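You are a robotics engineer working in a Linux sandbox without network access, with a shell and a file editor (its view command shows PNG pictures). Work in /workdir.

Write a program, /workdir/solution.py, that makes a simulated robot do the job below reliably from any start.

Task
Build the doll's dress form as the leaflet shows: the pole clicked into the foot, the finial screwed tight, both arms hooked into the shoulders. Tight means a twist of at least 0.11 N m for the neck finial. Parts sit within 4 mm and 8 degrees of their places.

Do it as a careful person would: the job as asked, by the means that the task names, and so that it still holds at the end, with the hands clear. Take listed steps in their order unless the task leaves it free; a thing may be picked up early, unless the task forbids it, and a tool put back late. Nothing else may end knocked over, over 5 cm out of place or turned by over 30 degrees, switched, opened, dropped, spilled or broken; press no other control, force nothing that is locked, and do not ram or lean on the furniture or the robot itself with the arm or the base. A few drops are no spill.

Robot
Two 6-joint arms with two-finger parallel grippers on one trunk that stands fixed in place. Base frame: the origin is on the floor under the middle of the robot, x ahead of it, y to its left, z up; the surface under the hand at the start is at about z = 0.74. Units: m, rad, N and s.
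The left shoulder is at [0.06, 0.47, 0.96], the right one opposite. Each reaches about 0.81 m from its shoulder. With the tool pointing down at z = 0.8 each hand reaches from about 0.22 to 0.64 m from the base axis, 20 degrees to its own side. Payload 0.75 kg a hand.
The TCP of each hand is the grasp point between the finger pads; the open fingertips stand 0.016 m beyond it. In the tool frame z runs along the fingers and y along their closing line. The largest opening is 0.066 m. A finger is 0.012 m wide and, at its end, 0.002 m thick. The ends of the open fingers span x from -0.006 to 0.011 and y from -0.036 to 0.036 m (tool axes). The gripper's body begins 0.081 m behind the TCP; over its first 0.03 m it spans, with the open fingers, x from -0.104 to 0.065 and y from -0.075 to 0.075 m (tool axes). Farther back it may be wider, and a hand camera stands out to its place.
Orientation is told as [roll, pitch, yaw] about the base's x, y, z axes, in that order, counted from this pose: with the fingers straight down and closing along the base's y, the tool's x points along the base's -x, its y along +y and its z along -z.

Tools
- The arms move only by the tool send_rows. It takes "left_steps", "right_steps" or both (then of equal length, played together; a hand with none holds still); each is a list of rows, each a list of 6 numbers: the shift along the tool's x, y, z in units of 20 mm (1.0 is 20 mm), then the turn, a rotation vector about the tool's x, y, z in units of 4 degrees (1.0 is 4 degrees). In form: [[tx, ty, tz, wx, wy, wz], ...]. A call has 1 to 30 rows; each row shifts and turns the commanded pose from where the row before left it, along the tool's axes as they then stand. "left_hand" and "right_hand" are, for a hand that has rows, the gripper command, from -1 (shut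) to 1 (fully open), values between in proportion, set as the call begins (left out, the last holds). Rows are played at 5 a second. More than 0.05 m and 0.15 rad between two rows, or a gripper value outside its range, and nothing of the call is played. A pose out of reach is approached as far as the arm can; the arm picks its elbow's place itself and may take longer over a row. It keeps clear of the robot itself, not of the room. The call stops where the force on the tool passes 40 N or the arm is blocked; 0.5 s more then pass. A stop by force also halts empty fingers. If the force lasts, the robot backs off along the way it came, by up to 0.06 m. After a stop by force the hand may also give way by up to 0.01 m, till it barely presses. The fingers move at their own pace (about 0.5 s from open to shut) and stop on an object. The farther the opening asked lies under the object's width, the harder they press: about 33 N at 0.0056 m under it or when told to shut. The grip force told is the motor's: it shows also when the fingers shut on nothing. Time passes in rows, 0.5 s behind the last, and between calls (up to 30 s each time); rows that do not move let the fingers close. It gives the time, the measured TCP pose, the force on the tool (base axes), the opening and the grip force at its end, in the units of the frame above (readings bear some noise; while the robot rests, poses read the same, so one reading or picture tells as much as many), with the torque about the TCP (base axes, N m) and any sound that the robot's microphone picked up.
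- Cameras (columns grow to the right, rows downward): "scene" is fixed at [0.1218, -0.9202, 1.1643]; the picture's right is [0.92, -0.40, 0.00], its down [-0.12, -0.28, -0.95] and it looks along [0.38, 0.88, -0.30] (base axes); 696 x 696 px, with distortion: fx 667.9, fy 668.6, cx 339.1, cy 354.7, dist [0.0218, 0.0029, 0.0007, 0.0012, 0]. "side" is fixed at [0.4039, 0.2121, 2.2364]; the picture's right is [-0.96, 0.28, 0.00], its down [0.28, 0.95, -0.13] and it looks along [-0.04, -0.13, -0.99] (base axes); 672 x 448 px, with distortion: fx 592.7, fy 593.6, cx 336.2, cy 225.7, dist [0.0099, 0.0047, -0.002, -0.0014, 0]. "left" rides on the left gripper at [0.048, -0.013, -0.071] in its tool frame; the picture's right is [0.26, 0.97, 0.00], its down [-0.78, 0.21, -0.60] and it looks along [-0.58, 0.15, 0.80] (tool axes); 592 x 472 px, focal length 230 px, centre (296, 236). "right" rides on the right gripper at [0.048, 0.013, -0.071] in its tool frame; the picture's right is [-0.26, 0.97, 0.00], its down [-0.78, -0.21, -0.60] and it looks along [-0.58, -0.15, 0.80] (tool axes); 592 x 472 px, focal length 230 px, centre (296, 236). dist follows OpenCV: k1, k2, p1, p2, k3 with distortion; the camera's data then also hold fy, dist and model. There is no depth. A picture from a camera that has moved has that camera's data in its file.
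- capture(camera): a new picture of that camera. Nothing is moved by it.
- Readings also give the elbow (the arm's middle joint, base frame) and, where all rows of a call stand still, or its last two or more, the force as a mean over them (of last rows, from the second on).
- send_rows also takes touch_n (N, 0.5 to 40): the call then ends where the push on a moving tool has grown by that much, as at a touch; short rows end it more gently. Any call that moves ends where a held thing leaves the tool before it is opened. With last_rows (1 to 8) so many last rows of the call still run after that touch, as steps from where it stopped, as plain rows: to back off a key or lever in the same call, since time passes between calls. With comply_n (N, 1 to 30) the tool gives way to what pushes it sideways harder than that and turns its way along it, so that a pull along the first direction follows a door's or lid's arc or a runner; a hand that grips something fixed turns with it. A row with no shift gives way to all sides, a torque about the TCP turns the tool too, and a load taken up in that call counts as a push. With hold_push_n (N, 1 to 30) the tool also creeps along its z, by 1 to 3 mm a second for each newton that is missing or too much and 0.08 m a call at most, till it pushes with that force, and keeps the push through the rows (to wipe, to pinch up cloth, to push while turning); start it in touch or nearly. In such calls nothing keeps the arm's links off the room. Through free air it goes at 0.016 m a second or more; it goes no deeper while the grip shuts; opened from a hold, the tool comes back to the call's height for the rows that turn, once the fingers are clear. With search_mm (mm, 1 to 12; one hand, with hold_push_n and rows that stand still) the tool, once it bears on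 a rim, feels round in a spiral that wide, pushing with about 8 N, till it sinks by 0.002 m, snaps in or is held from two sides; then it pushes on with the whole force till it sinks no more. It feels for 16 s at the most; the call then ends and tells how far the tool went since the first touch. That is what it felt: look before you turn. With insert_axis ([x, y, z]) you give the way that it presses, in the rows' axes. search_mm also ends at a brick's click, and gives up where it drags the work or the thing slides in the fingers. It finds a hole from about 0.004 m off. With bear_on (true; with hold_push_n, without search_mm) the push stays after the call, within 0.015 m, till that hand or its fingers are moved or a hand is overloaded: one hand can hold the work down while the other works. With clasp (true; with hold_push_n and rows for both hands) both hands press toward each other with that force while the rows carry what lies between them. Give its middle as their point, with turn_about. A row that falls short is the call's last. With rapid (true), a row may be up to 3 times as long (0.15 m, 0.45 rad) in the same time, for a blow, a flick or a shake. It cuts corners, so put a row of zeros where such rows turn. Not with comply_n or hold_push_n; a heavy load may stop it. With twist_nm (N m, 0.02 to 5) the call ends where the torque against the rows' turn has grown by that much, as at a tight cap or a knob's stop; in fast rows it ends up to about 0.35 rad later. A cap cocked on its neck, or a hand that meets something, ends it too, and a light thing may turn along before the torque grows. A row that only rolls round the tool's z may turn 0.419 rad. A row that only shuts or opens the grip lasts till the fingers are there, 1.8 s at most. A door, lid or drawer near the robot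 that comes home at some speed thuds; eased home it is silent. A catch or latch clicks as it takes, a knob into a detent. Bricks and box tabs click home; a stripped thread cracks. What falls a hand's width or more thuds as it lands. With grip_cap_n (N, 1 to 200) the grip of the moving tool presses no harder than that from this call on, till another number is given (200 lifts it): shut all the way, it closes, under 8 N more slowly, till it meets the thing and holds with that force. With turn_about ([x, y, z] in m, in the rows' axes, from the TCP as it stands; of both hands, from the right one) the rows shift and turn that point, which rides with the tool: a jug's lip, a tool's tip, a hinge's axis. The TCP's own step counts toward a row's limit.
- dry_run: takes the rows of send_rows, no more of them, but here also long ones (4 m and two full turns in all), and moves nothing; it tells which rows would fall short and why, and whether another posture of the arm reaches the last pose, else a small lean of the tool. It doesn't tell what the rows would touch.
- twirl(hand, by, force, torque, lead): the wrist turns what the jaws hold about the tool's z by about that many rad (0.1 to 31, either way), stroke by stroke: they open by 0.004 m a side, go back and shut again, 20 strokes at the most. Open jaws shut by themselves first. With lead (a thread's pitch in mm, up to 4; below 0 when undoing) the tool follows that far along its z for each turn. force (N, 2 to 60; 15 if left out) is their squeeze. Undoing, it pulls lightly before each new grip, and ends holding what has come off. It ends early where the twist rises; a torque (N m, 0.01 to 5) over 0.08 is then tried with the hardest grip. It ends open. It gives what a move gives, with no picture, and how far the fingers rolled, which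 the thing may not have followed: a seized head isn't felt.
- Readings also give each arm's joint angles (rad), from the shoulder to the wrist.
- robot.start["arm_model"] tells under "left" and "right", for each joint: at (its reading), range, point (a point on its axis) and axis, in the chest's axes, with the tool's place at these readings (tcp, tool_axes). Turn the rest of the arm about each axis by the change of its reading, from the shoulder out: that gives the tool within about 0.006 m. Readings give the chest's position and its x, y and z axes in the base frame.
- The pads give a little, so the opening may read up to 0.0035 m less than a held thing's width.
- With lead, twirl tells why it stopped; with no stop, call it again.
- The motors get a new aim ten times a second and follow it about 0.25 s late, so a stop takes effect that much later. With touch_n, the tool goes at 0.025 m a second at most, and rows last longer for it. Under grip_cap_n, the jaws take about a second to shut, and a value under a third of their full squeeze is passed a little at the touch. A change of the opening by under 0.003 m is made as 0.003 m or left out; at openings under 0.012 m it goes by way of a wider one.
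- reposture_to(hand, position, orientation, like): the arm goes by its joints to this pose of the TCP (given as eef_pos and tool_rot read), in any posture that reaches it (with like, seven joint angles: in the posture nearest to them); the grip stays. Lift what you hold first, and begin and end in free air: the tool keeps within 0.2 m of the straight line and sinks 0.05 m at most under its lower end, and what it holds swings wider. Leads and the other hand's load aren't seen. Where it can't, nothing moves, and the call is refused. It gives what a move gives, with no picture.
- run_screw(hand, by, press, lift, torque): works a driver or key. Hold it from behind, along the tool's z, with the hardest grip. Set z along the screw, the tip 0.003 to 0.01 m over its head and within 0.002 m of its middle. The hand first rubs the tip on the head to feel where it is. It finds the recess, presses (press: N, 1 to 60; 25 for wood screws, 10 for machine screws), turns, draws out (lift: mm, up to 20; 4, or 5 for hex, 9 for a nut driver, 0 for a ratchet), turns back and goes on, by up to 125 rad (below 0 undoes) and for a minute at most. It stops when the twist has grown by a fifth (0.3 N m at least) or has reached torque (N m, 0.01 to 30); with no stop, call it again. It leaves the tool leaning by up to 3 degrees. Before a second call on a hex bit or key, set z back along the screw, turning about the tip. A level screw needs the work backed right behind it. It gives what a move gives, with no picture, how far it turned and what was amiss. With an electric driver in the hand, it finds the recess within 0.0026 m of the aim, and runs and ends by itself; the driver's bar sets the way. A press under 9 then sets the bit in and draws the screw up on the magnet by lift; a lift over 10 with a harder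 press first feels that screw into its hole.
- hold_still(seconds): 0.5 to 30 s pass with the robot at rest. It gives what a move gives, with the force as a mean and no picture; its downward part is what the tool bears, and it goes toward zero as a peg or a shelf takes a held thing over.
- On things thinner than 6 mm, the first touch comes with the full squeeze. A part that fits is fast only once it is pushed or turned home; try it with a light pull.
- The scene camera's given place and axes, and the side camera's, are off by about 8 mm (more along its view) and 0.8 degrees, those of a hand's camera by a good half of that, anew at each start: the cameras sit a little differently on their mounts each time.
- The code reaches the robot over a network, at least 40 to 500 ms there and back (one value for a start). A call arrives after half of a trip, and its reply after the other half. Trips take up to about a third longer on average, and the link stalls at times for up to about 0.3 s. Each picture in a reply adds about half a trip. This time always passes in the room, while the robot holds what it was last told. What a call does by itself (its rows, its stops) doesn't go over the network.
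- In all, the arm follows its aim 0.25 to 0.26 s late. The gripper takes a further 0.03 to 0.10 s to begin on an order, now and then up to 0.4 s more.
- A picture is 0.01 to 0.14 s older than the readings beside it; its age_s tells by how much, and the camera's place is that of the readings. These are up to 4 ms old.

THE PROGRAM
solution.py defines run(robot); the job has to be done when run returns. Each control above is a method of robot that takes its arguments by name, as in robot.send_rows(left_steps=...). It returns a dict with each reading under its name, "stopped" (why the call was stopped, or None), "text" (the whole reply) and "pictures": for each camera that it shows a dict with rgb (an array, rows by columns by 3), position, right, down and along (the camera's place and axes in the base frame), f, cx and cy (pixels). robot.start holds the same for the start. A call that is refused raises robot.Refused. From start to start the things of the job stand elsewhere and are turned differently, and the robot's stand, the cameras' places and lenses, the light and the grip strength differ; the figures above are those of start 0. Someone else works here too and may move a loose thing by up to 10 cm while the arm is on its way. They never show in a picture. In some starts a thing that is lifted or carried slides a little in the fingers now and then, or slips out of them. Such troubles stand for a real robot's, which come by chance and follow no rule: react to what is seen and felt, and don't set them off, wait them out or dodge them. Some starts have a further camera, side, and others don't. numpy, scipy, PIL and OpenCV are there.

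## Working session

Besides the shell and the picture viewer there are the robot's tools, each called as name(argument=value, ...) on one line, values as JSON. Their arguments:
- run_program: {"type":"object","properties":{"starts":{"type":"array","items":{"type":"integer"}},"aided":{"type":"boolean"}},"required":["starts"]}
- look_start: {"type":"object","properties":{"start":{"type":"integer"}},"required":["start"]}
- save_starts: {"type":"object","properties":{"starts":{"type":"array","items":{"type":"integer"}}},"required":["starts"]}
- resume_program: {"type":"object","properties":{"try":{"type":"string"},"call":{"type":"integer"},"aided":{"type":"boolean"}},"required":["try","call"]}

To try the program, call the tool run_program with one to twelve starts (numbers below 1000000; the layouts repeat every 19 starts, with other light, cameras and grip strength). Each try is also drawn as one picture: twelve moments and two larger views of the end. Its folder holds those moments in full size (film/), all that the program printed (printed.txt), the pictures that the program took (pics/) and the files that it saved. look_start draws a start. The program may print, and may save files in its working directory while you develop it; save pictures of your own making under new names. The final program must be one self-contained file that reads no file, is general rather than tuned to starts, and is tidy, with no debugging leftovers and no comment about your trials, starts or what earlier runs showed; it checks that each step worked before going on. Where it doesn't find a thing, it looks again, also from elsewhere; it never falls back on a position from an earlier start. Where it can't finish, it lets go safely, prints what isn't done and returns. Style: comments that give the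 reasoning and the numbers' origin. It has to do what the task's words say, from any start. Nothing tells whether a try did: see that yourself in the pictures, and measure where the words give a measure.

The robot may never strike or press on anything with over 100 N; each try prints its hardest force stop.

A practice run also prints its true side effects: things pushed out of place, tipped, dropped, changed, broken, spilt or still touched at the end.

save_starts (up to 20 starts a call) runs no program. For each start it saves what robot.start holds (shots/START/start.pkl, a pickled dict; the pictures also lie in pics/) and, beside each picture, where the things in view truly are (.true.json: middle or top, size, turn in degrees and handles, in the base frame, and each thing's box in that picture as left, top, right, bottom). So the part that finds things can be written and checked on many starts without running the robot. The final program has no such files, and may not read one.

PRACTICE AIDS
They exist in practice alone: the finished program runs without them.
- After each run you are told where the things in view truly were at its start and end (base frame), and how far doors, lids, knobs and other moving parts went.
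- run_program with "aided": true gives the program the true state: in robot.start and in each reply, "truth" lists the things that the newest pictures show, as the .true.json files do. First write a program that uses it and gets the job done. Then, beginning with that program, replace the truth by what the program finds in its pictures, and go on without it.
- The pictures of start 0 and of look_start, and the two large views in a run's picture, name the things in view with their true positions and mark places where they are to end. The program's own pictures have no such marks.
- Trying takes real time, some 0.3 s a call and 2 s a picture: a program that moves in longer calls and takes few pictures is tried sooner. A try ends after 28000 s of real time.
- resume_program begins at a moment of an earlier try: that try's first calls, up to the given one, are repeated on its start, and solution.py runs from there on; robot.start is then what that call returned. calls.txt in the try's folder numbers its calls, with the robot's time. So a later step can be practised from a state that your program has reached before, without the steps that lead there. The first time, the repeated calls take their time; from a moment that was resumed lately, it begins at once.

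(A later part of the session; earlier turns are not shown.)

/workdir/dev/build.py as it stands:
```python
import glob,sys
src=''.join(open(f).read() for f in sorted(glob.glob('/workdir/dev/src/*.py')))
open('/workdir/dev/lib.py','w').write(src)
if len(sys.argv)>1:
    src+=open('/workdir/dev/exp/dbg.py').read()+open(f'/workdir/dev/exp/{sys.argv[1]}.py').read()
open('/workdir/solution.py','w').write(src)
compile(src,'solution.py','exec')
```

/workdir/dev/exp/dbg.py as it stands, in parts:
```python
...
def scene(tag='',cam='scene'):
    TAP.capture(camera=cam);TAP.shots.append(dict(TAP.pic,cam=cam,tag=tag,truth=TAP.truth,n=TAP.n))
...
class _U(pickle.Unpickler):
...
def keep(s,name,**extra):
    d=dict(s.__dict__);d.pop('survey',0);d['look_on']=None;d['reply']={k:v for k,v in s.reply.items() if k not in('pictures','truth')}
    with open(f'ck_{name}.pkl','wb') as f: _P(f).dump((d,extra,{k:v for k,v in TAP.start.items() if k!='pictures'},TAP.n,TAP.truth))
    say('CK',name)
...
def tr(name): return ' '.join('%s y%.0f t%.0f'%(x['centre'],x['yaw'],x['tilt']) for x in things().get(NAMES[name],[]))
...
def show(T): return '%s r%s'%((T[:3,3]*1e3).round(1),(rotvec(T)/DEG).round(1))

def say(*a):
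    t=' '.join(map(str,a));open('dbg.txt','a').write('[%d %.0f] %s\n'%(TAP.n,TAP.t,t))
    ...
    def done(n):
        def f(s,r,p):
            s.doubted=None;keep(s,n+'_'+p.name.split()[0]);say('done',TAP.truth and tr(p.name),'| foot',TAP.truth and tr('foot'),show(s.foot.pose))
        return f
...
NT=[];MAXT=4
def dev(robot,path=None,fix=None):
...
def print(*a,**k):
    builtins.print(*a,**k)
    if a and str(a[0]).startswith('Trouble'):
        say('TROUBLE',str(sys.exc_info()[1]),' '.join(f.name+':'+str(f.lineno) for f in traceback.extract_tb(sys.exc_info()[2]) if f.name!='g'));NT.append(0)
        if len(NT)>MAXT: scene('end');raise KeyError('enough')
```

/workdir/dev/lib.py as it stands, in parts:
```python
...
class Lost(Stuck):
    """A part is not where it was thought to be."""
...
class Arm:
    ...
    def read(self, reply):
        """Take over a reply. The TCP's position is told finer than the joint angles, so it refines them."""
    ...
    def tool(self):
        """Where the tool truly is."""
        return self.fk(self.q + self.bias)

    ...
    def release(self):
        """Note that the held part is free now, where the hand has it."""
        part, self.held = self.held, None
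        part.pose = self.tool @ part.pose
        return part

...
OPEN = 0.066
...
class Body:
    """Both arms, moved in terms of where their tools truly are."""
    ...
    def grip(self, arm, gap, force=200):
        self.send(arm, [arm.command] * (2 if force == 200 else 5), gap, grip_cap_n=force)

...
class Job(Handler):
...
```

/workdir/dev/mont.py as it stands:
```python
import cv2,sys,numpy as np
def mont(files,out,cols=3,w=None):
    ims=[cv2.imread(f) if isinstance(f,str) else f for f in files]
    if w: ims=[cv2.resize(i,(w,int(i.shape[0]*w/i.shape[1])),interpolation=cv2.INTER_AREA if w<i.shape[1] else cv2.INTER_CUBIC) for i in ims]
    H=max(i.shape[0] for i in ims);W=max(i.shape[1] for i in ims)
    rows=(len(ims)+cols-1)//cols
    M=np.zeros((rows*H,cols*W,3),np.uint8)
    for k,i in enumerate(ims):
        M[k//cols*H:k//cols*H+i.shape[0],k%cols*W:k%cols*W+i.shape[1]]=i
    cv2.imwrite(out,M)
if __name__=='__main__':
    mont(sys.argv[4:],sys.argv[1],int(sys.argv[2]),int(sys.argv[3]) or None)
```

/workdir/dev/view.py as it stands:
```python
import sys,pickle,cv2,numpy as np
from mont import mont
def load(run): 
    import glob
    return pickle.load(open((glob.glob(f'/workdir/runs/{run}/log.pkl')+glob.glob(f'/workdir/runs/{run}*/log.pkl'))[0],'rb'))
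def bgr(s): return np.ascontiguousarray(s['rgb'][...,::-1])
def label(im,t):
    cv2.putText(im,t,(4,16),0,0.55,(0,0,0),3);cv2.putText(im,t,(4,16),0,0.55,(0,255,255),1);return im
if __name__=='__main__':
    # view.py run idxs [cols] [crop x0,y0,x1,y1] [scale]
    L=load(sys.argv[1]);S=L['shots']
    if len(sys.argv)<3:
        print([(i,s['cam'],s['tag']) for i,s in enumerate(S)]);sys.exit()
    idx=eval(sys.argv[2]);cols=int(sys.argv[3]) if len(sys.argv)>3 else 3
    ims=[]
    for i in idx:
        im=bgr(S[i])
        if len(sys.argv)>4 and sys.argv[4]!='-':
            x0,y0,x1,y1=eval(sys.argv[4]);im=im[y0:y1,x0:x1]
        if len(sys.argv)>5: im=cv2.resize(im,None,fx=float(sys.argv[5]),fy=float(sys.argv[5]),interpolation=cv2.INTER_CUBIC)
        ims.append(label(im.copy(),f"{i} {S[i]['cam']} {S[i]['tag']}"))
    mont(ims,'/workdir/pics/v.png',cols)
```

```bash
cd /workdir/dev; cat > t28.py <<'E'
import sys,glob,pickle,numpy as np
for d in sorted(glob.glob('/workdir/runs/0[2-4]*')):
    try:
        if 'held thing left' not in open(d+'/dbg.txt').read(): continue
        L=pickle.load(open(d+'/log.pkl','rb'))
    except Exception as e: continue
    C=L['calls'];tg={}
    for i,(k,a,r) in enumerate(C):
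        for h in('left','right'):
            if a.get(h+'_hand')==-1: tg[h]=(r['time_s'],r[h+'_eef_pos'][2],r[h+'_finger_gap'])
        s=r.get('stopped')
        if s and 'held thing left' in s:
            h='left' if '(left' in s else 'right'
            if h in tg and tg[h][1]<.85: print(d.split('/')[-1],h,'width %.0f'%(tg[h][2]*1e3),'after %.1f s'%(r['time_s']-tg[h][0]),'rise %.0f mm'%((r[h+'_eef_pos'][2]-tg[h][1])*1e3),s[:18])
E
python3 t28.py; cat src/f_wchart.py
```

```text
028_start13 left width 57 after 4.6 s rise 186 mm stopped in row 6 (
029_start1 left width 56 after 2.0 s rise 60 mm stopped in row 5 (
032_start14 left width 56 after 2.2 s rise 53 mm stopped in row 5 (
032_start14 left width 57 after 2.3 s rise 61 mm stopped in row 7 (
044_start56 left width 56 after 2.1 s rise 57 mm stopped in row 5 (
044_start65 left width 56 after 2.6 s rise 60 mm stopped in row 6 (
046_start106 left width 44 after 10.0 s rise 216 mm stopped in row 12 
049_start112 right width 19 after 10.7 s rise 59 mm stopped in row 12 


# ---------------------------------------------------------------------------
# Finding things

TRAY, RIM = TABLE + 0.005, TABLE + 0.012       # the trays' floors and rims
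STILL = 1e-6                                   # the spread of what a fit is to leave alone
CELL, CELLS = 0.004, (170, 365, 13)            # the space over the bench is charted in cubes
SPACE = (0.1, -0.64, TABLE + 0.008) + CELL * np.moveaxis(np.indices(CELLS), 0, -1)


def tally(views, points):
    votes = sum(view.votes(points.reshape(-1, 3)) for view in views)
    return dict(zip(COLOURS, votes.T.reshape(-1, *points.shape[:-1])))


def patches(mask, width, size=0):
    """The mask's patches of at least this width (odd) and size in cells, filled out to convex outlines."""
    mask = cv2.morphologyEx(mask.astype(np.uint8), cv2.MORPH_OPEN, np.ones((width, width)))
    hulls = map(cv2.convexHull, cv2.findContours(mask, cv2.RETR_EXTERNAL, cv2.CHAIN_APPROX_SIMPLE)[0])
    return cv2.fillPoly(0 * mask, [hull for hull in hulls if cv2.contourArea(hull) >= size], 1) > 0


def shrunk(mask, cells):
    return cv2.erode(mask.astype(np.uint8), np.ones((2 * cells + 1,) * 2)) > 0


class Furnishing:
    """What stays put: the `area` where parts may lie, the `floor` there, `points` to keep off and the `wall`."""

    def __init__(self, views):
        ground = SPACE[:, :, 0]
        votes = tally(views, ground)
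        total = sum(votes.values()) + 0.3
        mat = patches(votes["mat"] > 0.6 * total, 5)
        if mat.mean() < 0.1:
            raise Stuck("the cutting mat is not to be seen")
        mat = cv2.fillConvexPoly(mat.astype(np.uint8), cv2.convexHull(cv2.findNonZero(mat.astype(np.uint8))), 1) > 0
        paper = patches(mat & (votes["white"] > 0.35 * total), 5, 150)      # too large for the pole's collar
        trays = patches(mat & ~paper & (votes["mat"] < 0.5 * total), 41)
        self.area = shrunk(mat, 3) & shrunk(~paper, 4)
        self.floor = np.where(trays, TRAY, TABLE)
        points = [ground[trays & ~shrunk(trays, 1)] * (1, 1, 0) + RIM * Z]
        for y in np.nonzero(paper.any(0))[0][::3]:       # the leaflet is 0.265 m high and leans back by 20 degrees
            points.append(ground[paper[:, y].argmax(), y] + np.outer(np.arange(0, 0.27, 0.012), Z + 0.36 * X))
        # A wall rises behind the border at the mat's left end. Sewing things lie beyond its right end.
        right, self.wall = ground[mat][:, 1].min(), ground[mat][:, 1].max() + 0.01
        points += [ground[::4, 0] * (1, 0, 0) + (0, right - 0.02, TABLE + z) for z in (0.02, 0.05, 0.08)]
        self.points = np.concatenate(points)

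    def bears(self, point):
        cell = np.rint((point[:2] - SPACE[0, 0, 0, :2]) / CELL).astype(int)
        return self.area[tuple(np.clip(cell, 0, np.array(CELLS[:2]) - 1))]


def likely_poses(part, rest, filled, furnishing):
    """The few poses in which the part best fills the cells of its colour and leaves none around it."""
    cells = np.argwhere(furnishing.area & (filled[:, :, :5].max(2) > 0.25))
    low, high = part.shape.points.min(0), part.shape.points.max(0)
    probes = np.random.default_rng(0).uniform(low - 9 * MM, high + 9 * MM, (6000, 3))
    depth = distance(part.shape.solids, probes)
    inside, around = probes[depth < -1 * MM][:150], probes[(depth > 3 * MM) & (depth < 9 * MM)][:200]
    span = 360 if abs(rest[2, 2]) < 0.9 else 180 if part.period == 180 else 1
    strides, found = np.array([CELLS[1] * CELLS[2], CELLS[2], 1]), []
    for yaw in np.arange(0, span, min(15, 0.8 / norm(high - low))):      # steps that move its ends by 7 mm at most
        T, score = pose(R=rot(yaw * DEG * Z)) @ rest, 0
        for sign, probes in ((1, inside), (-1, around)):
            steps = np.rint((apply(T, probes) + (TRAY - SPACE[0, 0, 0, 2]) * Z) / CELL).astype(int)
            steps = steps[(steps[:, 2] >= 0) & (steps[:, 2] < CELLS[2])]
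            score = score + sign * filled.take((cells @ strides[:2])[:, None] + steps @ strides, mode="clip").mean(1)
        found += [(score[k], yaw, cells[k], T) for k in np.argsort(-score)[:150]]
    found.sort(key=lambda f: -f[0])
    best = []
    for score, yaw, cell, T in found:
        if len(best) == 7 or score < max(0.05, 0.4 * found[0][0]):
            break
        # Which way round a long thing lies is left to its edges to tell.
        if all(norm(cell - near) * CELL > 0.025 or span == 360 and abs(wrap(yaw - other, 360)) > 90
               for other, near, _ in best):
            best.append((yaw, cell, T))
    return [moved(T, np.r_[SPACE[x, y, 0, :2], furnishing.floor[x, y]]) for _, (x, y), T in best]


def fit_resting(part, T, views, shift, turn, solids, rough=False):
    """Fit a part that lies on the bench; a `rough` pose may be off in height and lean as well."""
    up, lying = np.abs(T[2, :3]) > 0.7, abs(T[2, 2]) < 0.9
    lean = np.array([2.5, 2.5, 5]) * DEG * (1 if rough else 0.4) if lying else STILL
    spread = np.r_[np.where(up, (3 if rough else 1) * MM, shift * np.r_[1, 1, 1 + rough]), np.where(up, turn, lean)]
    T, support = fit(part.shape, T, views, spread, part.middle, solids=solids)
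    if part.period == 90 and T[2, 2] > 0.9:
        T, support = fit(part.shape, squared(part, T, views), views, spread / 3, part.middle, solids=solids)
    return T, support


def find(parts, views, furnishing, solids):
    """Give each part the pose that the views bear out best, or None. `solids` are the things known already."""
    votes = tally(views, SPACE)
    # A cell is empty if a view sees mat or tray through it, and else of the colour that the views see there.
    doubt = 3 * (votes["mat"] + votes["tray"]) + 0.5
    free = np.repeat(furnishing.area[..., None], CELLS[2], 2)

    def take(taken):
        inside = np.zeros_like(free)
        inside[free] = np.concatenate([distance(taken, chunk) for chunk in np.array_split(SPACE[free], 100)]) < 3 * MM
        free[inside.any(2)] = False                      # and the cells above, which borrow the thing's colours

    free &= sum(votes[part.colour] for part in parts) > 0.1 * doubt
    if len(solids):
        take(solids)
    for part in sorted(parts, key=lambda part: -part.width):
        filled = free * votes[part.colour] / (votes[part.colour] + doubt)
        fits = [fit_resting(part, T, views, 3 * MM, 5 * DEG, solids, rough=True)
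                for rest in part.rests for T in likely_poses(part, rest, filled, furnishing)]
        part.pose, support = max(fits, key=lambda f: f[1], default=(None, 0))
        if support < 0.5:
            part.pose = None
        else:
            take(carried(part.pose, part.shape.solids))
            solids = np.r_[solids, carried(part.pose, part.shape.solids)]
```

```bash
cd /workdir/dev; cat > exp/p4.py <<'E'
# lets parts fall in mid-carry, to try the recovery
MAXT=99
def run(robot):
    rng=np.random.default_rng(int(robot.start['pictures']['left']['rgb'].sum()));done=set();since=[0]
    f0=Body.follow
    def follow(s,arm,path,**k):
        p=arm.held
        if p and p not in done and sys._getframe(1).f_code.co_name=='travel' and sys._getframe(2).f_code.co_name=='fetch':
            done.add(p)
            if p is not s.pole and rng.random()<(.25 if p.name=='sleeve' else .6):
                i=int(rng.uniform(.1,.9)*len(path))+1;f0(s,arm,path[:i]);T=arm.tool@p.pose
                arm.release();f0(s,arm,path[i:i+2] or path[-1:],free=False,gap=min(OPEN,p.width+.012));s.grip(arm,0)
                scene('drop');say('DROP',p.name,show(T),'->',tr(p.name));since[0]=len(NT)
                keep(s,'drop_'+p.name.split()[0])
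                raise Lost('the %s was let fall'%p.name)
        if len(NT)>since[0]+3: scene('end');raise KeyError('no recovery')
        return f0(s,arm,path,**k)
    Body.follow=follow
    def stop(s,p): raise KeyError('capped')
    Job.tighten=stop
    dev(robot)
E
python3 build.py p4
```

```text
(no output)
```

run_program(starts=[0,1,2,3,4,5,6,7], aided=true)

```text
start 0: the program ran to its end; ended at 403 s after 176 calls; force stops 0; side effects: none; picture: runs/052_start0/film.png
truly, at the start (base frame, m): dress form foot middle [0.43, 0.06, 0.754], turned -90.0 degrees; pole sleeve middle [0.524, -0.291, 0.77], turned 80.0 degrees; hip block middle [0.3, 0.245, 0.768], turned -90.0 degrees; waist disc middle [0.3, 0.38, 0.749], turned -90.0 degrees; waist block middle [0.4, 0.245, 0.759], turned -90.0 degrees; waist disc middle [0.421, 0.375, 0.749], turned -115.0 degrees; chest block middle [0.5, 0.245, 0.763], turned -90.0 degrees; shoulder block middle [0.5, 0.38, 0.755], turned -90.0 degrees; neck block middle [0.5, -0.21, 0.757], turned -90.0 degrees; padded arm middle [0.365, -0.173, 0.753], turned -90.0 degrees; padded arm middle [0.365, -0.258, 0.753], turned -90.0 degrees; square pole middle [0.402, -0.09, 0.762], turned -90.0 degrees; neck finial middle [0.5, -0.15, 0.761], turned -90.0 degrees; form block tray middle [0.4, 0.31, 0.746], turned -90.0 degrees; form fittings tray middle [0.4, -0.19, 0.748], turned -90.0 degrees
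truly, at the end (base frame, m): dress form foot middle [0.343, 0.074, 0.754], turned -87.0 degrees; pole sleeve middle [0.507, 0.076, 0.755], turned 98.0 degrees; hip block middle [0.3, 0.245, 0.768], turned -90.0 degrees; waist disc middle [0.3, 0.38, 0.749], turned -90.0 degrees; waist block middle [0.4, 0.245, 0.759], turned -90.0 degrees; waist disc middle [0.421, 0.375, 0.749], turned -115.0 degrees; chest block middle [0.5, 0.245, 0.763], turned -90.0 degrees; shoulder block middle [0.5, 0.38, 0.755], turned -90.0 degrees; neck block middle [0.5, -0.21, 0.757], turned -90.0 degrees; padded arm middle [0.365, -0.173, 0.753], turned -90.0 degrees; padded arm middle [0.365, -0.258, 0.753], turned -90.0 degrees; square pole middle [0.343, 0.074, 0.878], turned 2.0 degrees; neck finial middle [0.5, -0.15, 0.761], turned -90.0 degrees; form block tray middle [0.4, 0.31, 0.746], turned -90.0 degrees; form fittings tray middle [0.4, -0.19, 0.748], turned -90.0 degrees; bobbin case middle [0.35, -0.57, 0.747], turned -90.0 degrees
Trouble: the sleeve was let fall.
Trouble: the sleeve is nowhere to be seen.
Trouble: the sleeve is nowhere to be seen.
Trouble: the sleeve is nowhere to be seen.
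KeyError('no recovery')
left: 12 ['sleeve']

start 1: the program ran to its end; ended at 405 s after 188 calls; force stops 0; side effects: none; picture: runs/052_start1/film.png
truly, at the start (base frame, m): dress form foot middle [0.43, 0.01, 0.754], turned -90.0 degrees; pole sleeve middle [0.582, -0.277, 0.765], turned -15.0 degrees; hip block middle [0.3, 0.195, 0.768], turned -90.0 degrees; waist disc middle [0.341, 0.337, 0.749], turned 38.0 degrees; waist block middle [0.4, 0.195, 0.759], turned -90.0 degrees; waist disc middle [0.404, 0.433, 0.744], turned -176.0 degrees; chest block middle [0.5, 0.195, 0.763], turned -90.0 degrees; shoulder block middle [0.498, 0.309, 0.755], turned 28.0 degrees; neck block middle [0.493, -0.279, 0.757], turned 42.0 degrees; padded arm middle [0.365, -0.223, 0.753], turned -90.0 degrees; padded arm middle [0.365, -0.308, 0.753], turned -90.0 degrees; square pole middle [0.402, -0.14, 0.762], turned -90.0 degrees; neck finial middle [0.5, -0.2, 0.761], turned -90.0 degrees; form block tray middle [0.4, 0.26, 0.746], turned -90.0 degrees; form fittings tray middle [0.4, -0.24, 0.748], turned -90.0 degrees
truly, at the end (base frame, m): dress form foot middle [0.344, 0.049, 0.754], turned -88.0 degrees; pole sleeve middle [0.599, -0.193, 0.755], turned -111.0 degrees; hip block middle [0.3, 0.195, 0.768], turned -90.0 degrees; waist disc middle [0.341, 0.337, 0.749], turned 38.0 degrees; waist block middle [0.4, 0.195, 0.759], turned -90.0 degrees; waist disc middle [0.404, 0.433, 0.744], turned -176.0 degrees; chest block middle [0.5, 0.195, 0.763], turned -90.0 degrees; shoulder block middle [0.498, 0.309, 0.755], turned 28.0 degrees; neck block middle [0.493, -0.279, 0.757], turned 42.0 degrees; padded arm middle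 [0.365, -0.223, 0.753], turned -90.0 degrees; padded arm middle [0.365, -0.308, 0.753], turned -90.0 degrees; square pole middle [0.344, 0.049, 0.878], turned -89.0 degrees; neck finial middle [0.5, -0.2, 0.761], turned -90.0 degrees; form block tray middle [0.4, 0.26, 0.746], turned -90.0 degrees; form fittings tray middle [0.4, -0.24, 0.748], turned -90.0 degrees; bobbin case middle [0.35, -0.62, 0.747], turned -90.0 degrees
Trouble: the sleeve was let fall.
Trouble: the sleeve is nowhere to be seen.
Trouble: the sleeve is nowhere to be seen.
Trouble: the sleeve is nowhere to be seen.
KeyError('no recovery')
left: 12 ['sleeve']

start 2: the program ran to its end; ended at 878 s after 420 calls; force stops 0; side effects: none; picture: runs/052_start2/film.png
truly, at the start (base frame, m): dress form foot middle [0.48, 0.01, 0.754], turned -90.0 degrees; pole sleeve middle [0.631, -0.392, 0.765], turned 12.0 degrees; hip block middle [0.35, 0.195, 0.768], turned -90.0 degrees; waist disc middle [0.36, 0.336, 0.749], turned 158.0 degrees; waist block middle [0.45, 0.195, 0.759], turned -90.0 degrees; waist disc middle [0.461, 0.327, 0.749], turned 59.0 degrees; chest block middle [0.55, 0.195, 0.763], turned -90.0 degrees; shoulder block middle [0.55, 0.33, 0.755], turned -90.0 degrees; neck block middle [0.643, -0.331, 0.752], turned -19.0 degrees; padded arm middle [0.415, -0.223, 0.753], turned -90.0 degrees; padded arm middle [0.415, -0.308, 0.753], turned -90.0 degrees; square pole middle [0.452, -0.14, 0.762], turned -90.0 degrees; neck finial middle [0.55, -0.2, 0.761], turned -90.0 degrees; form block tray middle [0.45, 0.26, 0.746], turned -90.0 degrees; form fittings tray middle [0.45, -0.24, 0.748], turned -90.0 degrees
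truly, at the end (base frame, m): dress form foot middle [0.346, 0.048, 0.754], turned -88.0 degrees; pole sleeve middle [0.347, 0.048, 0.797], turned 91.0 degrees; hip block middle [0.346, 0.047, 0.845], turned -88.0 degrees; waist disc middle [0.346, 0.048, 0.872], turned 93.0 degrees; waist block middle [0.347, 0.047, 0.891], turned -89.0 degrees; waist disc middle [0.346, 0.048, 0.909], turned 97.0 degrees; chest block middle [0.346, 0.048, 0.932], turned -88.0 degrees; shoulder block middle [0.346, 0.048, 0.96], turned -88.0 degrees; neck block middle [0.346, 0.048, 0.982], turned 2.0 degrees; padded arm middle [0.415, -0.223, 0.753], turned -90.0 degrees; padded arm middle [0.415, -0.308, 0.753], turned -90.0 degrees; square pole middle [0.346, 0.048, 0.878], turned -88.0 degrees; neck finial middle [0.346, 0.048, 1.016], turned -111.0 degrees; form block tray middle [0.45, 0.261, 0.746], turned -90.0 degrees; form fittings tray middle [0.45, -0.24, 0.748], turned -90.0 degrees
Trouble: the waist was let fall.
Trouble: the upper disc was let fall.
Trouble: the shoulder was let fall.
Trouble: the neck was let fall.
Trouble: the finial was let fall.
KeyError('capped')
left: 3 ['finial']

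start 3: the program ran to its end; ended at 950 s after 480 calls; force stops 1, the hardest at 48 N; side effects: none; picture: runs/052_start3/film.png
truly, at the start (base frame, m): dress form foot middle [0.43, 0.01, 0.754], turned -90.0 degrees; pole sleeve middle [0.494, -0.347, 0.77], turned -105.0 degrees; hip block middle [0.298, 0.216, 0.768], turned -89.0 degrees; waist disc middle [0.299, 0.328, 0.749], turned 89.0 degrees; waist block middle [0.398, 0.217, 0.759], turned -89.0 degrees; waist disc middle [0.401, 0.377, 0.749], turned 136.0 degrees; chest block middle [0.498, 0.219, 0.763], turned -89.0 degrees; shoulder block middle [0.496, 0.354, 0.755], turned -89.0 degrees; neck block middle [0.514, -0.423, 0.752], turned -122.0 degrees; padded arm middle [0.365, -0.223, 0.753], turned -90.0 degrees; padded arm middle [0.365, -0.308, 0.753], turned -90.0 degrees; square pole middle [0.402, -0.14, 0.762], turned -90.0 degrees; neck finial middle [0.5, -0.2, 0.761], turned -90.0 degrees; form block tray middle [0.397, 0.282, 0.746], turned -89.0 degrees; form fittings tray middle [0.4, -0.24, 0.748], turned -90.0 degrees; leaflet middle [0.693, -0.299, 0.873], turned -90.0 degrees
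truly, at the end (base frame, m): dress form foot middle [0.339, 0.068, 0.754], turned -88.0 degrees; pole sleeve middle [0.339, 0.068, 0.797], turned -86.0 degrees; hip block middle [0.339, 0.068, 0.845], turned 93.0 degrees; waist disc middle [0.339, 0.068, 0.872], turned 93.0 degrees; waist block middle [0.338, 0.068, 0.891], turned 92.0 degrees; waist disc middle [0.339, 0.068, 0.909], turned 92.0 degrees; chest block middle [0.338, 0.068, 0.932], turned -88.0 degrees; shoulder block middle [0.338, 0.068, 0.96], turned -88.0 degrees; neck block middle [0.338, 0.068, 0.982], turned -89.0 degrees; padded arm middle [0.365, -0.223, 0.753], turned -90.0 degrees; padded arm middle [0.365, -0.308, 0.753], turned -90.0 degrees; square pole middle [0.339, 0.068, 0.878], turned -88.0 degrees; neck finial middle [0.339, 0.068, 1.016], turned -179.0 degrees; form block tray middle [0.397, 0.282, 0.746], turned -89.0 degrees; form fittings tray middle [0.4, -0.24, 0.748], turned -90.0 degrees
Trouble: the lower disc was let fall.
Trouble: the fingers do not get round the lower disc.
Trouble: the waist was let fall.
Trouble: the upper disc was let fall.
Trouble: the neck was let fall.
Trouble: the finial was let fall.
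KeyError('capped')
left: 3 ['finial']

start 4: the program ran to its end; ended at 819 s after 367 calls; force stops 0; side effects: none; picture: runs/052_start4/film.png
truly, at the start (base frame, m): dress form foot middle [0.43, 0.01, 0.754], turned -90.0 degrees; pole sleeve middle [0.599, -0.242, 0.765], turned -10.0 degrees; hip block middle [0.3, 0.195, 0.768], turned -90.0 degrees; waist disc middle [0.316, 0.346, 0.749], turned 73.0 degrees; waist block middle [0.4, 0.195, 0.759], turned -90.0 degrees; waist disc middle [0.428, 0.346, 0.749], turned 100.0 degrees; chest block middle [0.5, 0.195, 0.763], turned -90.0 degrees; shoulder block middle [0.5, 0.33, 0.755], turned -90.0 degrees; neck block middle [0.5, -0.26, 0.757], turned -90.0 degrees; padded arm middle [0.365, -0.223, 0.753], turned -90.0 degrees; padded arm middle [0.365, -0.308, 0.753], turned -90.0 degrees; square pole middle [0.402, -0.14, 0.762], turned -90.0 degrees; neck finial middle [0.5, -0.2, 0.761], turned -90.0 degrees; form block tray middle [0.4, 0.26, 0.746], turned -90.0 degrees; form fittings tray middle [0.4, -0.24, 0.748], turned -90.0 degrees
truly, at the end (base frame, m): dress form foot middle [0.346, 0.048, 0.754], turned -88.0 degrees; pole sleeve middle [0.346, 0.048, 0.797], turned 2.0 degrees; hip block middle [0.346, 0.048, 0.845], turned -86.0 degrees; waist disc middle [0.316, 0.346, 0.749], turned 73.0 degrees; waist block middle [0.411, 0.139, 0.77], turned -80.0 degrees; waist disc middle [0.346, 0.048, 0.872], turned -88.0 degrees; chest block middle [0.501, 0.196, 0.763], turned -88.0 degrees; shoulder block middle [0.5, 0.33, 0.755], turned -90.0 degrees; neck block middle [0.5, -0.26, 0.757], turned -90.0 degrees; padded arm middle [0.365, -0.223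, 0.753], turned -90.0 degrees; padded arm middle [0.365, -0.308, 0.753], turned -90.0 degrees; square pole middle [0.346, 0.048, 0.878], turned -88.0 degrees; neck finial middle [0.5, -0.2, 0.761], turned -90.0 degrees; form block tray middle [0.4, 0.26, 0.746], turned -90.0 degrees; form fittings tray middle [0.4, -0.24, 0.748], turned -90.0 degrees; bobbin case middle [0.35, -0.62, 0.747], turned -90.0 degrees
Trouble: the lower disc was let fall.
Trouble: no hand can bring the lower disc to its place.
Trouble: the waist was let fall.
Trouble: the waist is nowhere to be seen.
Trouble: the waist is nowhere to be seen.
Trouble: the waist is nowhere to be seen.
KeyError('no recovery')
left: 9 ['waist']

start 5: the program ran to its end; ended at 390 s after 185 calls; force stops 0; side effects: none; picture: runs/052_start5/film.png
truly, at the start (base frame, m): dress form foot middle [0.43, 0.01, 0.754], turned -90.0 degrees; pole sleeve middle [0.583, -0.356, 0.765], turned -13.0 degrees; hip block middle [0.3, 0.195, 0.768], turned -90.0 degrees; waist disc middle [0.335, 0.425, 0.744], turned -166.0 degrees; waist block middle [0.4, 0.195, 0.759], turned -90.0 degrees; waist disc middle [0.326, 0.327, 0.749], turned -145.0 degrees; chest block middle [0.5, 0.195, 0.763], turned -90.0 degrees; shoulder block middle [0.5, 0.33, 0.755], turned -90.0 degrees; neck block middle [0.519, -0.464, 0.752], turned 46.0 degrees; padded arm middle [0.365, -0.223, 0.753], turned -90.0 degrees; padded arm middle [0.365, -0.308, 0.753], turned -90.0 degrees; square pole middle [0.402, -0.14, 0.762], turned -90.0 degrees; neck finial middle [0.5, -0.2, 0.761], turned -90.0 degrees; form block tray middle [0.4, 0.26, 0.746], turned -90.0 degrees; form fittings tray middle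 [0.4, -0.24, 0.748], turned -90.0 degrees
truly, at the end (base frame, m): dress form foot middle [0.341, 0.049, 0.754], turned -89.0 degrees; pole sleeve middle [0.489, -0.348, 0.76], turned 80.0 degrees; hip block middle [0.299, 0.197, 0.768], turned -90.0 degrees; waist disc middle [0.335, 0.425, 0.744], turned -166.0 degrees; waist block middle [0.4, 0.195, 0.759], turned -90.0 degrees; waist disc middle [0.326, 0.327, 0.749], turned -145.0 degrees; chest block middle [0.5, 0.195, 0.763], turned -90.0 degrees; shoulder block middle [0.5, 0.33, 0.755], turned -90.0 degrees; neck block middle [0.519, -0.464, 0.752], turned 46.0 degrees; padded arm middle [0.365, -0.223, 0.753], turned -90.0 degrees; padded arm middle [0.365, -0.308, 0.753], turned -90.0 degrees; square pole middle [0.341, 0.049, 0.878], turned -88.0 degrees; neck finial middle [0.499, -0.2, 0.761], turned -91.0 degrees; form block tray middle [0.4, 0.26, 0.746], turned -90.0 degrees; form fittings tray middle [0.4, -0.24, 0.748], turned -90.0 degrees; bobbin case middle [0.35, -0.62, 0.747], turned -90.0 degrees
Trouble: the sleeve was let fall.
Trouble: the sleeve is nowhere to be seen.
Trouble: the sleeve is nowhere to be seen.
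Trouble: the sleeve is nowhere to be seen.
KeyError('no recovery')
left: 12 ['sleeve']

start 6: the program ran to its end; ended at 407 s after 189 calls; force stops 0; side effects: none; picture: runs/052_start6/film.png
truly, at the start (base frame, m): dress form foot middle [0.43, 0.01, 0.754], turned -90.0 degrees; pole sleeve middle [0.492, -0.362, 0.77], turned 101.0 degrees; hip block middle [0.3, 0.195, 0.768], turned -90.0 degrees; waist disc middle [0.282, 0.312, 0.749], turned -81.0 degrees; waist block middle [0.4, 0.195, 0.759], turned -90.0 degrees; waist disc middle [0.375, 0.362, 0.749], turned -170.0 degrees; chest block middle [0.5, 0.195, 0.763], turned -90.0 degrees; shoulder block middle [0.5, 0.33, 0.755], turned -90.0 degrees; neck block middle [0.485, -0.262, 0.757], turned -90.0 degrees; padded arm middle [0.35, -0.225, 0.753], turned -90.0 degrees; padded arm middle [0.35, -0.31, 0.753], turned -90.0 degrees; square pole middle [0.386, -0.142, 0.762], turned -90.0 degrees; neck finial middle [0.484, -0.202, 0.761], turned -90.0 degrees; form block tray middle [0.4, 0.26, 0.746], turned -90.0 degrees; form fittings tray middle [0.384, -0.242, 0.748], turned -90.0 degrees
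truly, at the end (base frame, m): dress form foot middle [0.343, 0.051, 0.754], turned -88.0 degrees; pole sleeve middle [0.522, -0.204, 0.764], turned -72.0 degrees; hip block middle [0.3, 0.195, 0.768], turned -90.0 degrees; waist disc middle [0.282, 0.312, 0.749], turned -81.0 degrees; waist block middle [0.4, 0.195, 0.759], turned -90.0 degrees; waist disc middle [0.375, 0.362, 0.749], turned -170.0 degrees; chest block middle [0.5, 0.195, 0.763], turned -90.0 degrees; shoulder block middle [0.5, 0.33, 0.755], turned -90.0 degrees; neck block middle [0.485, -0.262, 0.757], turned -90.0 degrees; padded arm middle [0.35, -0.225, 0.753], turned -90.0 degrees; padded arm middle [0.35, -0.31, 0.753], turned -90.0 degrees; square pole middle [0.343, 0.051, 0.878], turned -88.0 degrees; neck finial middle [0.482, -0.2, 0.761], turned -85.0 degrees; form block tray middle [0.4, 0.26, 0.746], turned -90.0 degrees; form fittings tray middle [0.384, -0.242, 0.748], turned -90.0 degrees; bobbin case middle [0.35, -0.62, 0.747], turned -90.0 degrees
Trouble: the sleeve was let fall.
Trouble: the sleeve is nowhere to be seen.
Trouble: the sleeve is nowhere to be seen.
Trouble: the sleeve is nowhere to be seen.
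KeyError('no recovery')
left: 12 ['sleeve']

start 7: the program ran to its end; ended at 453 s after 222 calls; force stops 0; side effects: none; picture: runs/052_start7/film.png
truly, at the start (base frame, m): dress form foot middle [0.38, 0.01, 0.754], turned -90.0 degrees; pole sleeve middle [0.494, -0.438, 0.765], turned -107.0 degrees; hip block middle [0.25, 0.195, 0.768], turned -90.0 degrees; waist disc middle [0.268, 0.369, 0.749], turned 3.0 degrees; waist block middle [0.35, 0.195, 0.759], turned -90.0 degrees; waist disc middle [0.324, 0.293, 0.749], turned -4.0 degrees; chest block middle [0.45, 0.195, 0.763], turned -90.0 degrees; shoulder block middle [0.45, 0.33, 0.755], turned -90.0 degrees; neck block middle [0.526, -0.328, 0.752], turned -140.0 degrees; padded arm middle [0.315, -0.222, 0.753], turned -90.0 degrees; padded arm middle [0.315, -0.307, 0.753], turned -90.0 degrees; square pole middle [0.352, -0.14, 0.762], turned -90.0 degrees; neck finial middle [0.45, -0.2, 0.761], turned -90.0 degrees; form block tray middle [0.35, 0.26, 0.746], turned -90.0 degrees; form fittings tray middle [0.35, -0.24, 0.748], turned -90.0 degrees; leaflet middle [0.68, -0.23, 0.873], turned -86.0 degrees
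truly, at the end (base frame, m): dress form foot middle [0.344, 0.047, 0.754], turned -90.0 degrees; pole sleeve middle [0.345, 0.048, 0.797], turned -90.0 degrees; hip block middle [0.533, 0.357, 0.77], turned -24.0 degrees; waist disc middle [0.268, 0.369, 0.749], turned 3.0 degrees; waist block middle [0.35, 0.195, 0.759], turned -90.0 degrees; waist disc middle [0.324, 0.293, 0.749], turned -4.0 degrees; chest block middle [0.45, 0.195, 0.763], turned -90.0 degrees; shoulder block middle [0.45, 0.33, 0.755], turned -90.0 degrees; neck block middle [0.526, -0.328, 0.752], turned -140.0 degrees; padded arm middle [0.315, -0.222, 0.753], turned -90.0 degrees; padded arm middle [0.315, -0.307, 0.753], turned -90.0 degrees; square pole middle [0.344, 0.047, 0.878], turned -90.0 degrees; neck finial middle [0.45, -0.2, 0.761], turned -90.0 degrees; form block tray middle [0.35, 0.26, 0.746], turned -90.0 degrees; form fittings tray middle [0.35, -0.24, 0.748], turned -90.0 degrees; leaflet middle [0.68, -0.23, 0.873], turned -86.0 degrees
Trouble: the hip was let fall.
Trouble: the hip is nowhere to be seen.
Trouble: the hip is nowhere to be seen.
Trouble: the hip is nowhere to be seen.
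KeyError('no recovery')
left: 11 ['hip']
```

```bash
cd /workdir/runs; grep -H DROP 052*/dbg.txt | cut -c1-230 | sed 's/dbg.txt//'; grep -H -A3 -E "no hand can|STOPPED" 052*/dbg.txt | cut -c1-200 | head -20; cd ../dev; cat > t29.py <<'E'
from view import *
ims=[]
for r,n in (('052_start0',-2),('052_start1',-2),('052_start4',-2),('052_start5',-2),('052_start6',-2),('052_start7',-2)):
    L=load(r);S=L['shots'];print(r,[(i,s['cam'][0]) for i,s in enumerate(S)][-14:])
    k=max(i for i,s in enumerate(S) if s['tag']=='drop')
    ims.append(label(bgr(S[k+4]).copy(),r))
mont(ims,'/workdir/pics/v.png',3)
E
python3 t29.py >/dev/null
```

```text
052_start0/:[80 177] DROP sleeve [ 370.4   55.  1069.4] r[-1.5 -0.5 -0. ] -> [0.507, 0.076, 0.755] y98 t90
052_start1/:[79 154] DROP sleeve [ 557.1 -195.5  855.8] r[-2.1  0.4 -9.8] -> [0.599, -0.193, 0.755] y-111 t90
052_start2/:[165 341] DROP waist [442.1 166.3 859.8] r[-0.1  0.5 88.6] -> [0.444, 0.165, 0.759] y-91 t0
052_start2/:[218 446] DROP upper disc [ 342.2   49.8 1094.6] r[-0.4 -0.  88.7] -> [0.346, 0.048, 0.872] y93 t0 [0.347, 0.047, 0.909] y98 t0
052_start2/:[268 546] DROP shoulder [ 386.6   66.4 1055.7] r[ 0.1 -0.2 89.3] -> [0.445, 0.076, 0.75] y-64 t0
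052_start2/:[325 680] DROP neck [ 382.9   11.9 1054.4] r[-0.5  0.2 -2.2] -> [0.572, -0.166, 0.757] y-6 t0
052_start2/:[381 796] DROP finial [ 357.3   44.4 1077.8] r[-0.6  0.2 27.6] -> [0.558, 0.096, 0.756] y-83 t0
052_start3/:[141 302] DROP lower disc [365.6 239.7 891.5] r[-0.4  1.4 85.8] -> [0.355, 0.236, 0.749] y81 t0 [0.401, 0.377, 0.749] y136 t0
052_start3/:[224 467] DROP waist [ 369.4  131.4 1015.3] r[ 0.3  0.1 89.5] -> [0.404, 0.181, 0.759] y41 t180
052_start3/:[273 563] DROP upper disc [442.2 284.6 862.9] r[ -6.8   6.7 122. ] -> [0.339, 0.068, 0.872] y93 t0 [0.433, 0.288, 0.749] y124 t0
052_start3/:[367 738] DROP neck [ 559.  -298.4  859.5] r[  2.6   0.3 -20.9] -> [0.553, -0.296, 0.764] y-111 t0
052_start3/:[419 833] DROP finial [ 354.6   62.6 1078.6] r[ 0.2  0.3 28.7] -> [0.567, -0.046, 0.756] y152 t0
052_start4/:[141 275] DROP lower disc [ 363.4   69.8 1064.6] r[ 1.  -1.3 90.3] -> [0.316, 0.346, 0.749] y73 t0 [0.454, 0.164, 0.749] y98 t180
052_start4/:[257 556] DROP waist [ 344.   102.4 1077.6] r[ 0.3 -0.4 90.8] -> [0.411, 0.139, 0.77] y-80 t94
052_start5/:[76 150] DROP sleeve [ 525.7 -132.2  931.1] r[-5.8  0.2 -4.6] -> [0.489, -0.348, 0.76] y80 t90
052_start6/:[80 158] DROP sleeve [ 493.5 -150.1  912.9] r[-12.   -0.9   7. ] -> [0.522, -0.204, 0.764] y-72 t103
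052_start7/:[114 228] DROP hip [526.3 350.7 862.5] r[ -6.5   5.  136.9] -> [0.533, 0.357, 0.77] y-24 t11
052_start3/dbg.txt:[161 354] STOPPED stopped in row 7 (left hand): the force on the tool passed its limit at 48 N (the readings are from after the stop); the commanded pose is now the measured one
052_start3/dbg.txt-[164 357] pull lower disc [362.9 235.2 744.2] r[-0.   0.  79.9] [0.355, 0.236, 0.749] y81 t0 [0.402, 0.376, 0.749] y136 t0
052_start3/dbg.txt-[177 384] search lower disc [340.2 245.1 745.1] r[ 0.   0.  77.4] [0.333, 0.246, 0.749] y78 t0 [0.402, 0.376, 0.749] y136 t0
052_start3/dbg.txt-[177 384] TROUBLE the fingers do not get round the lower disc build:1803 thread:1593 fetch:1476 prepare:1346 pick:1366
--
052_start4/dbg.txt:[171 346] TROUBLE no hand can bring the lower disc to its place build:1803 thread:1593 fetch:1476 prepare:1350
052_start4/dbg.txt-[178 384] seated hip True 0.84 [ 0.   0.2  0.   6.7 -2.4 -6.6]
052_start4/dbg.txt-[178 384] seated lower disc False 0.22 [-0.1  0.4 -0.1  7.5  4.9  2.9]
052_start4/dbg.txt-[185 397] search lower disc [433.2 174.9 744.7] r[ 0.  -0.  90.8] [0.316, 0.346, 0.749] y73 t0 [0.435, 0.172, 0.749] y92 t180
```

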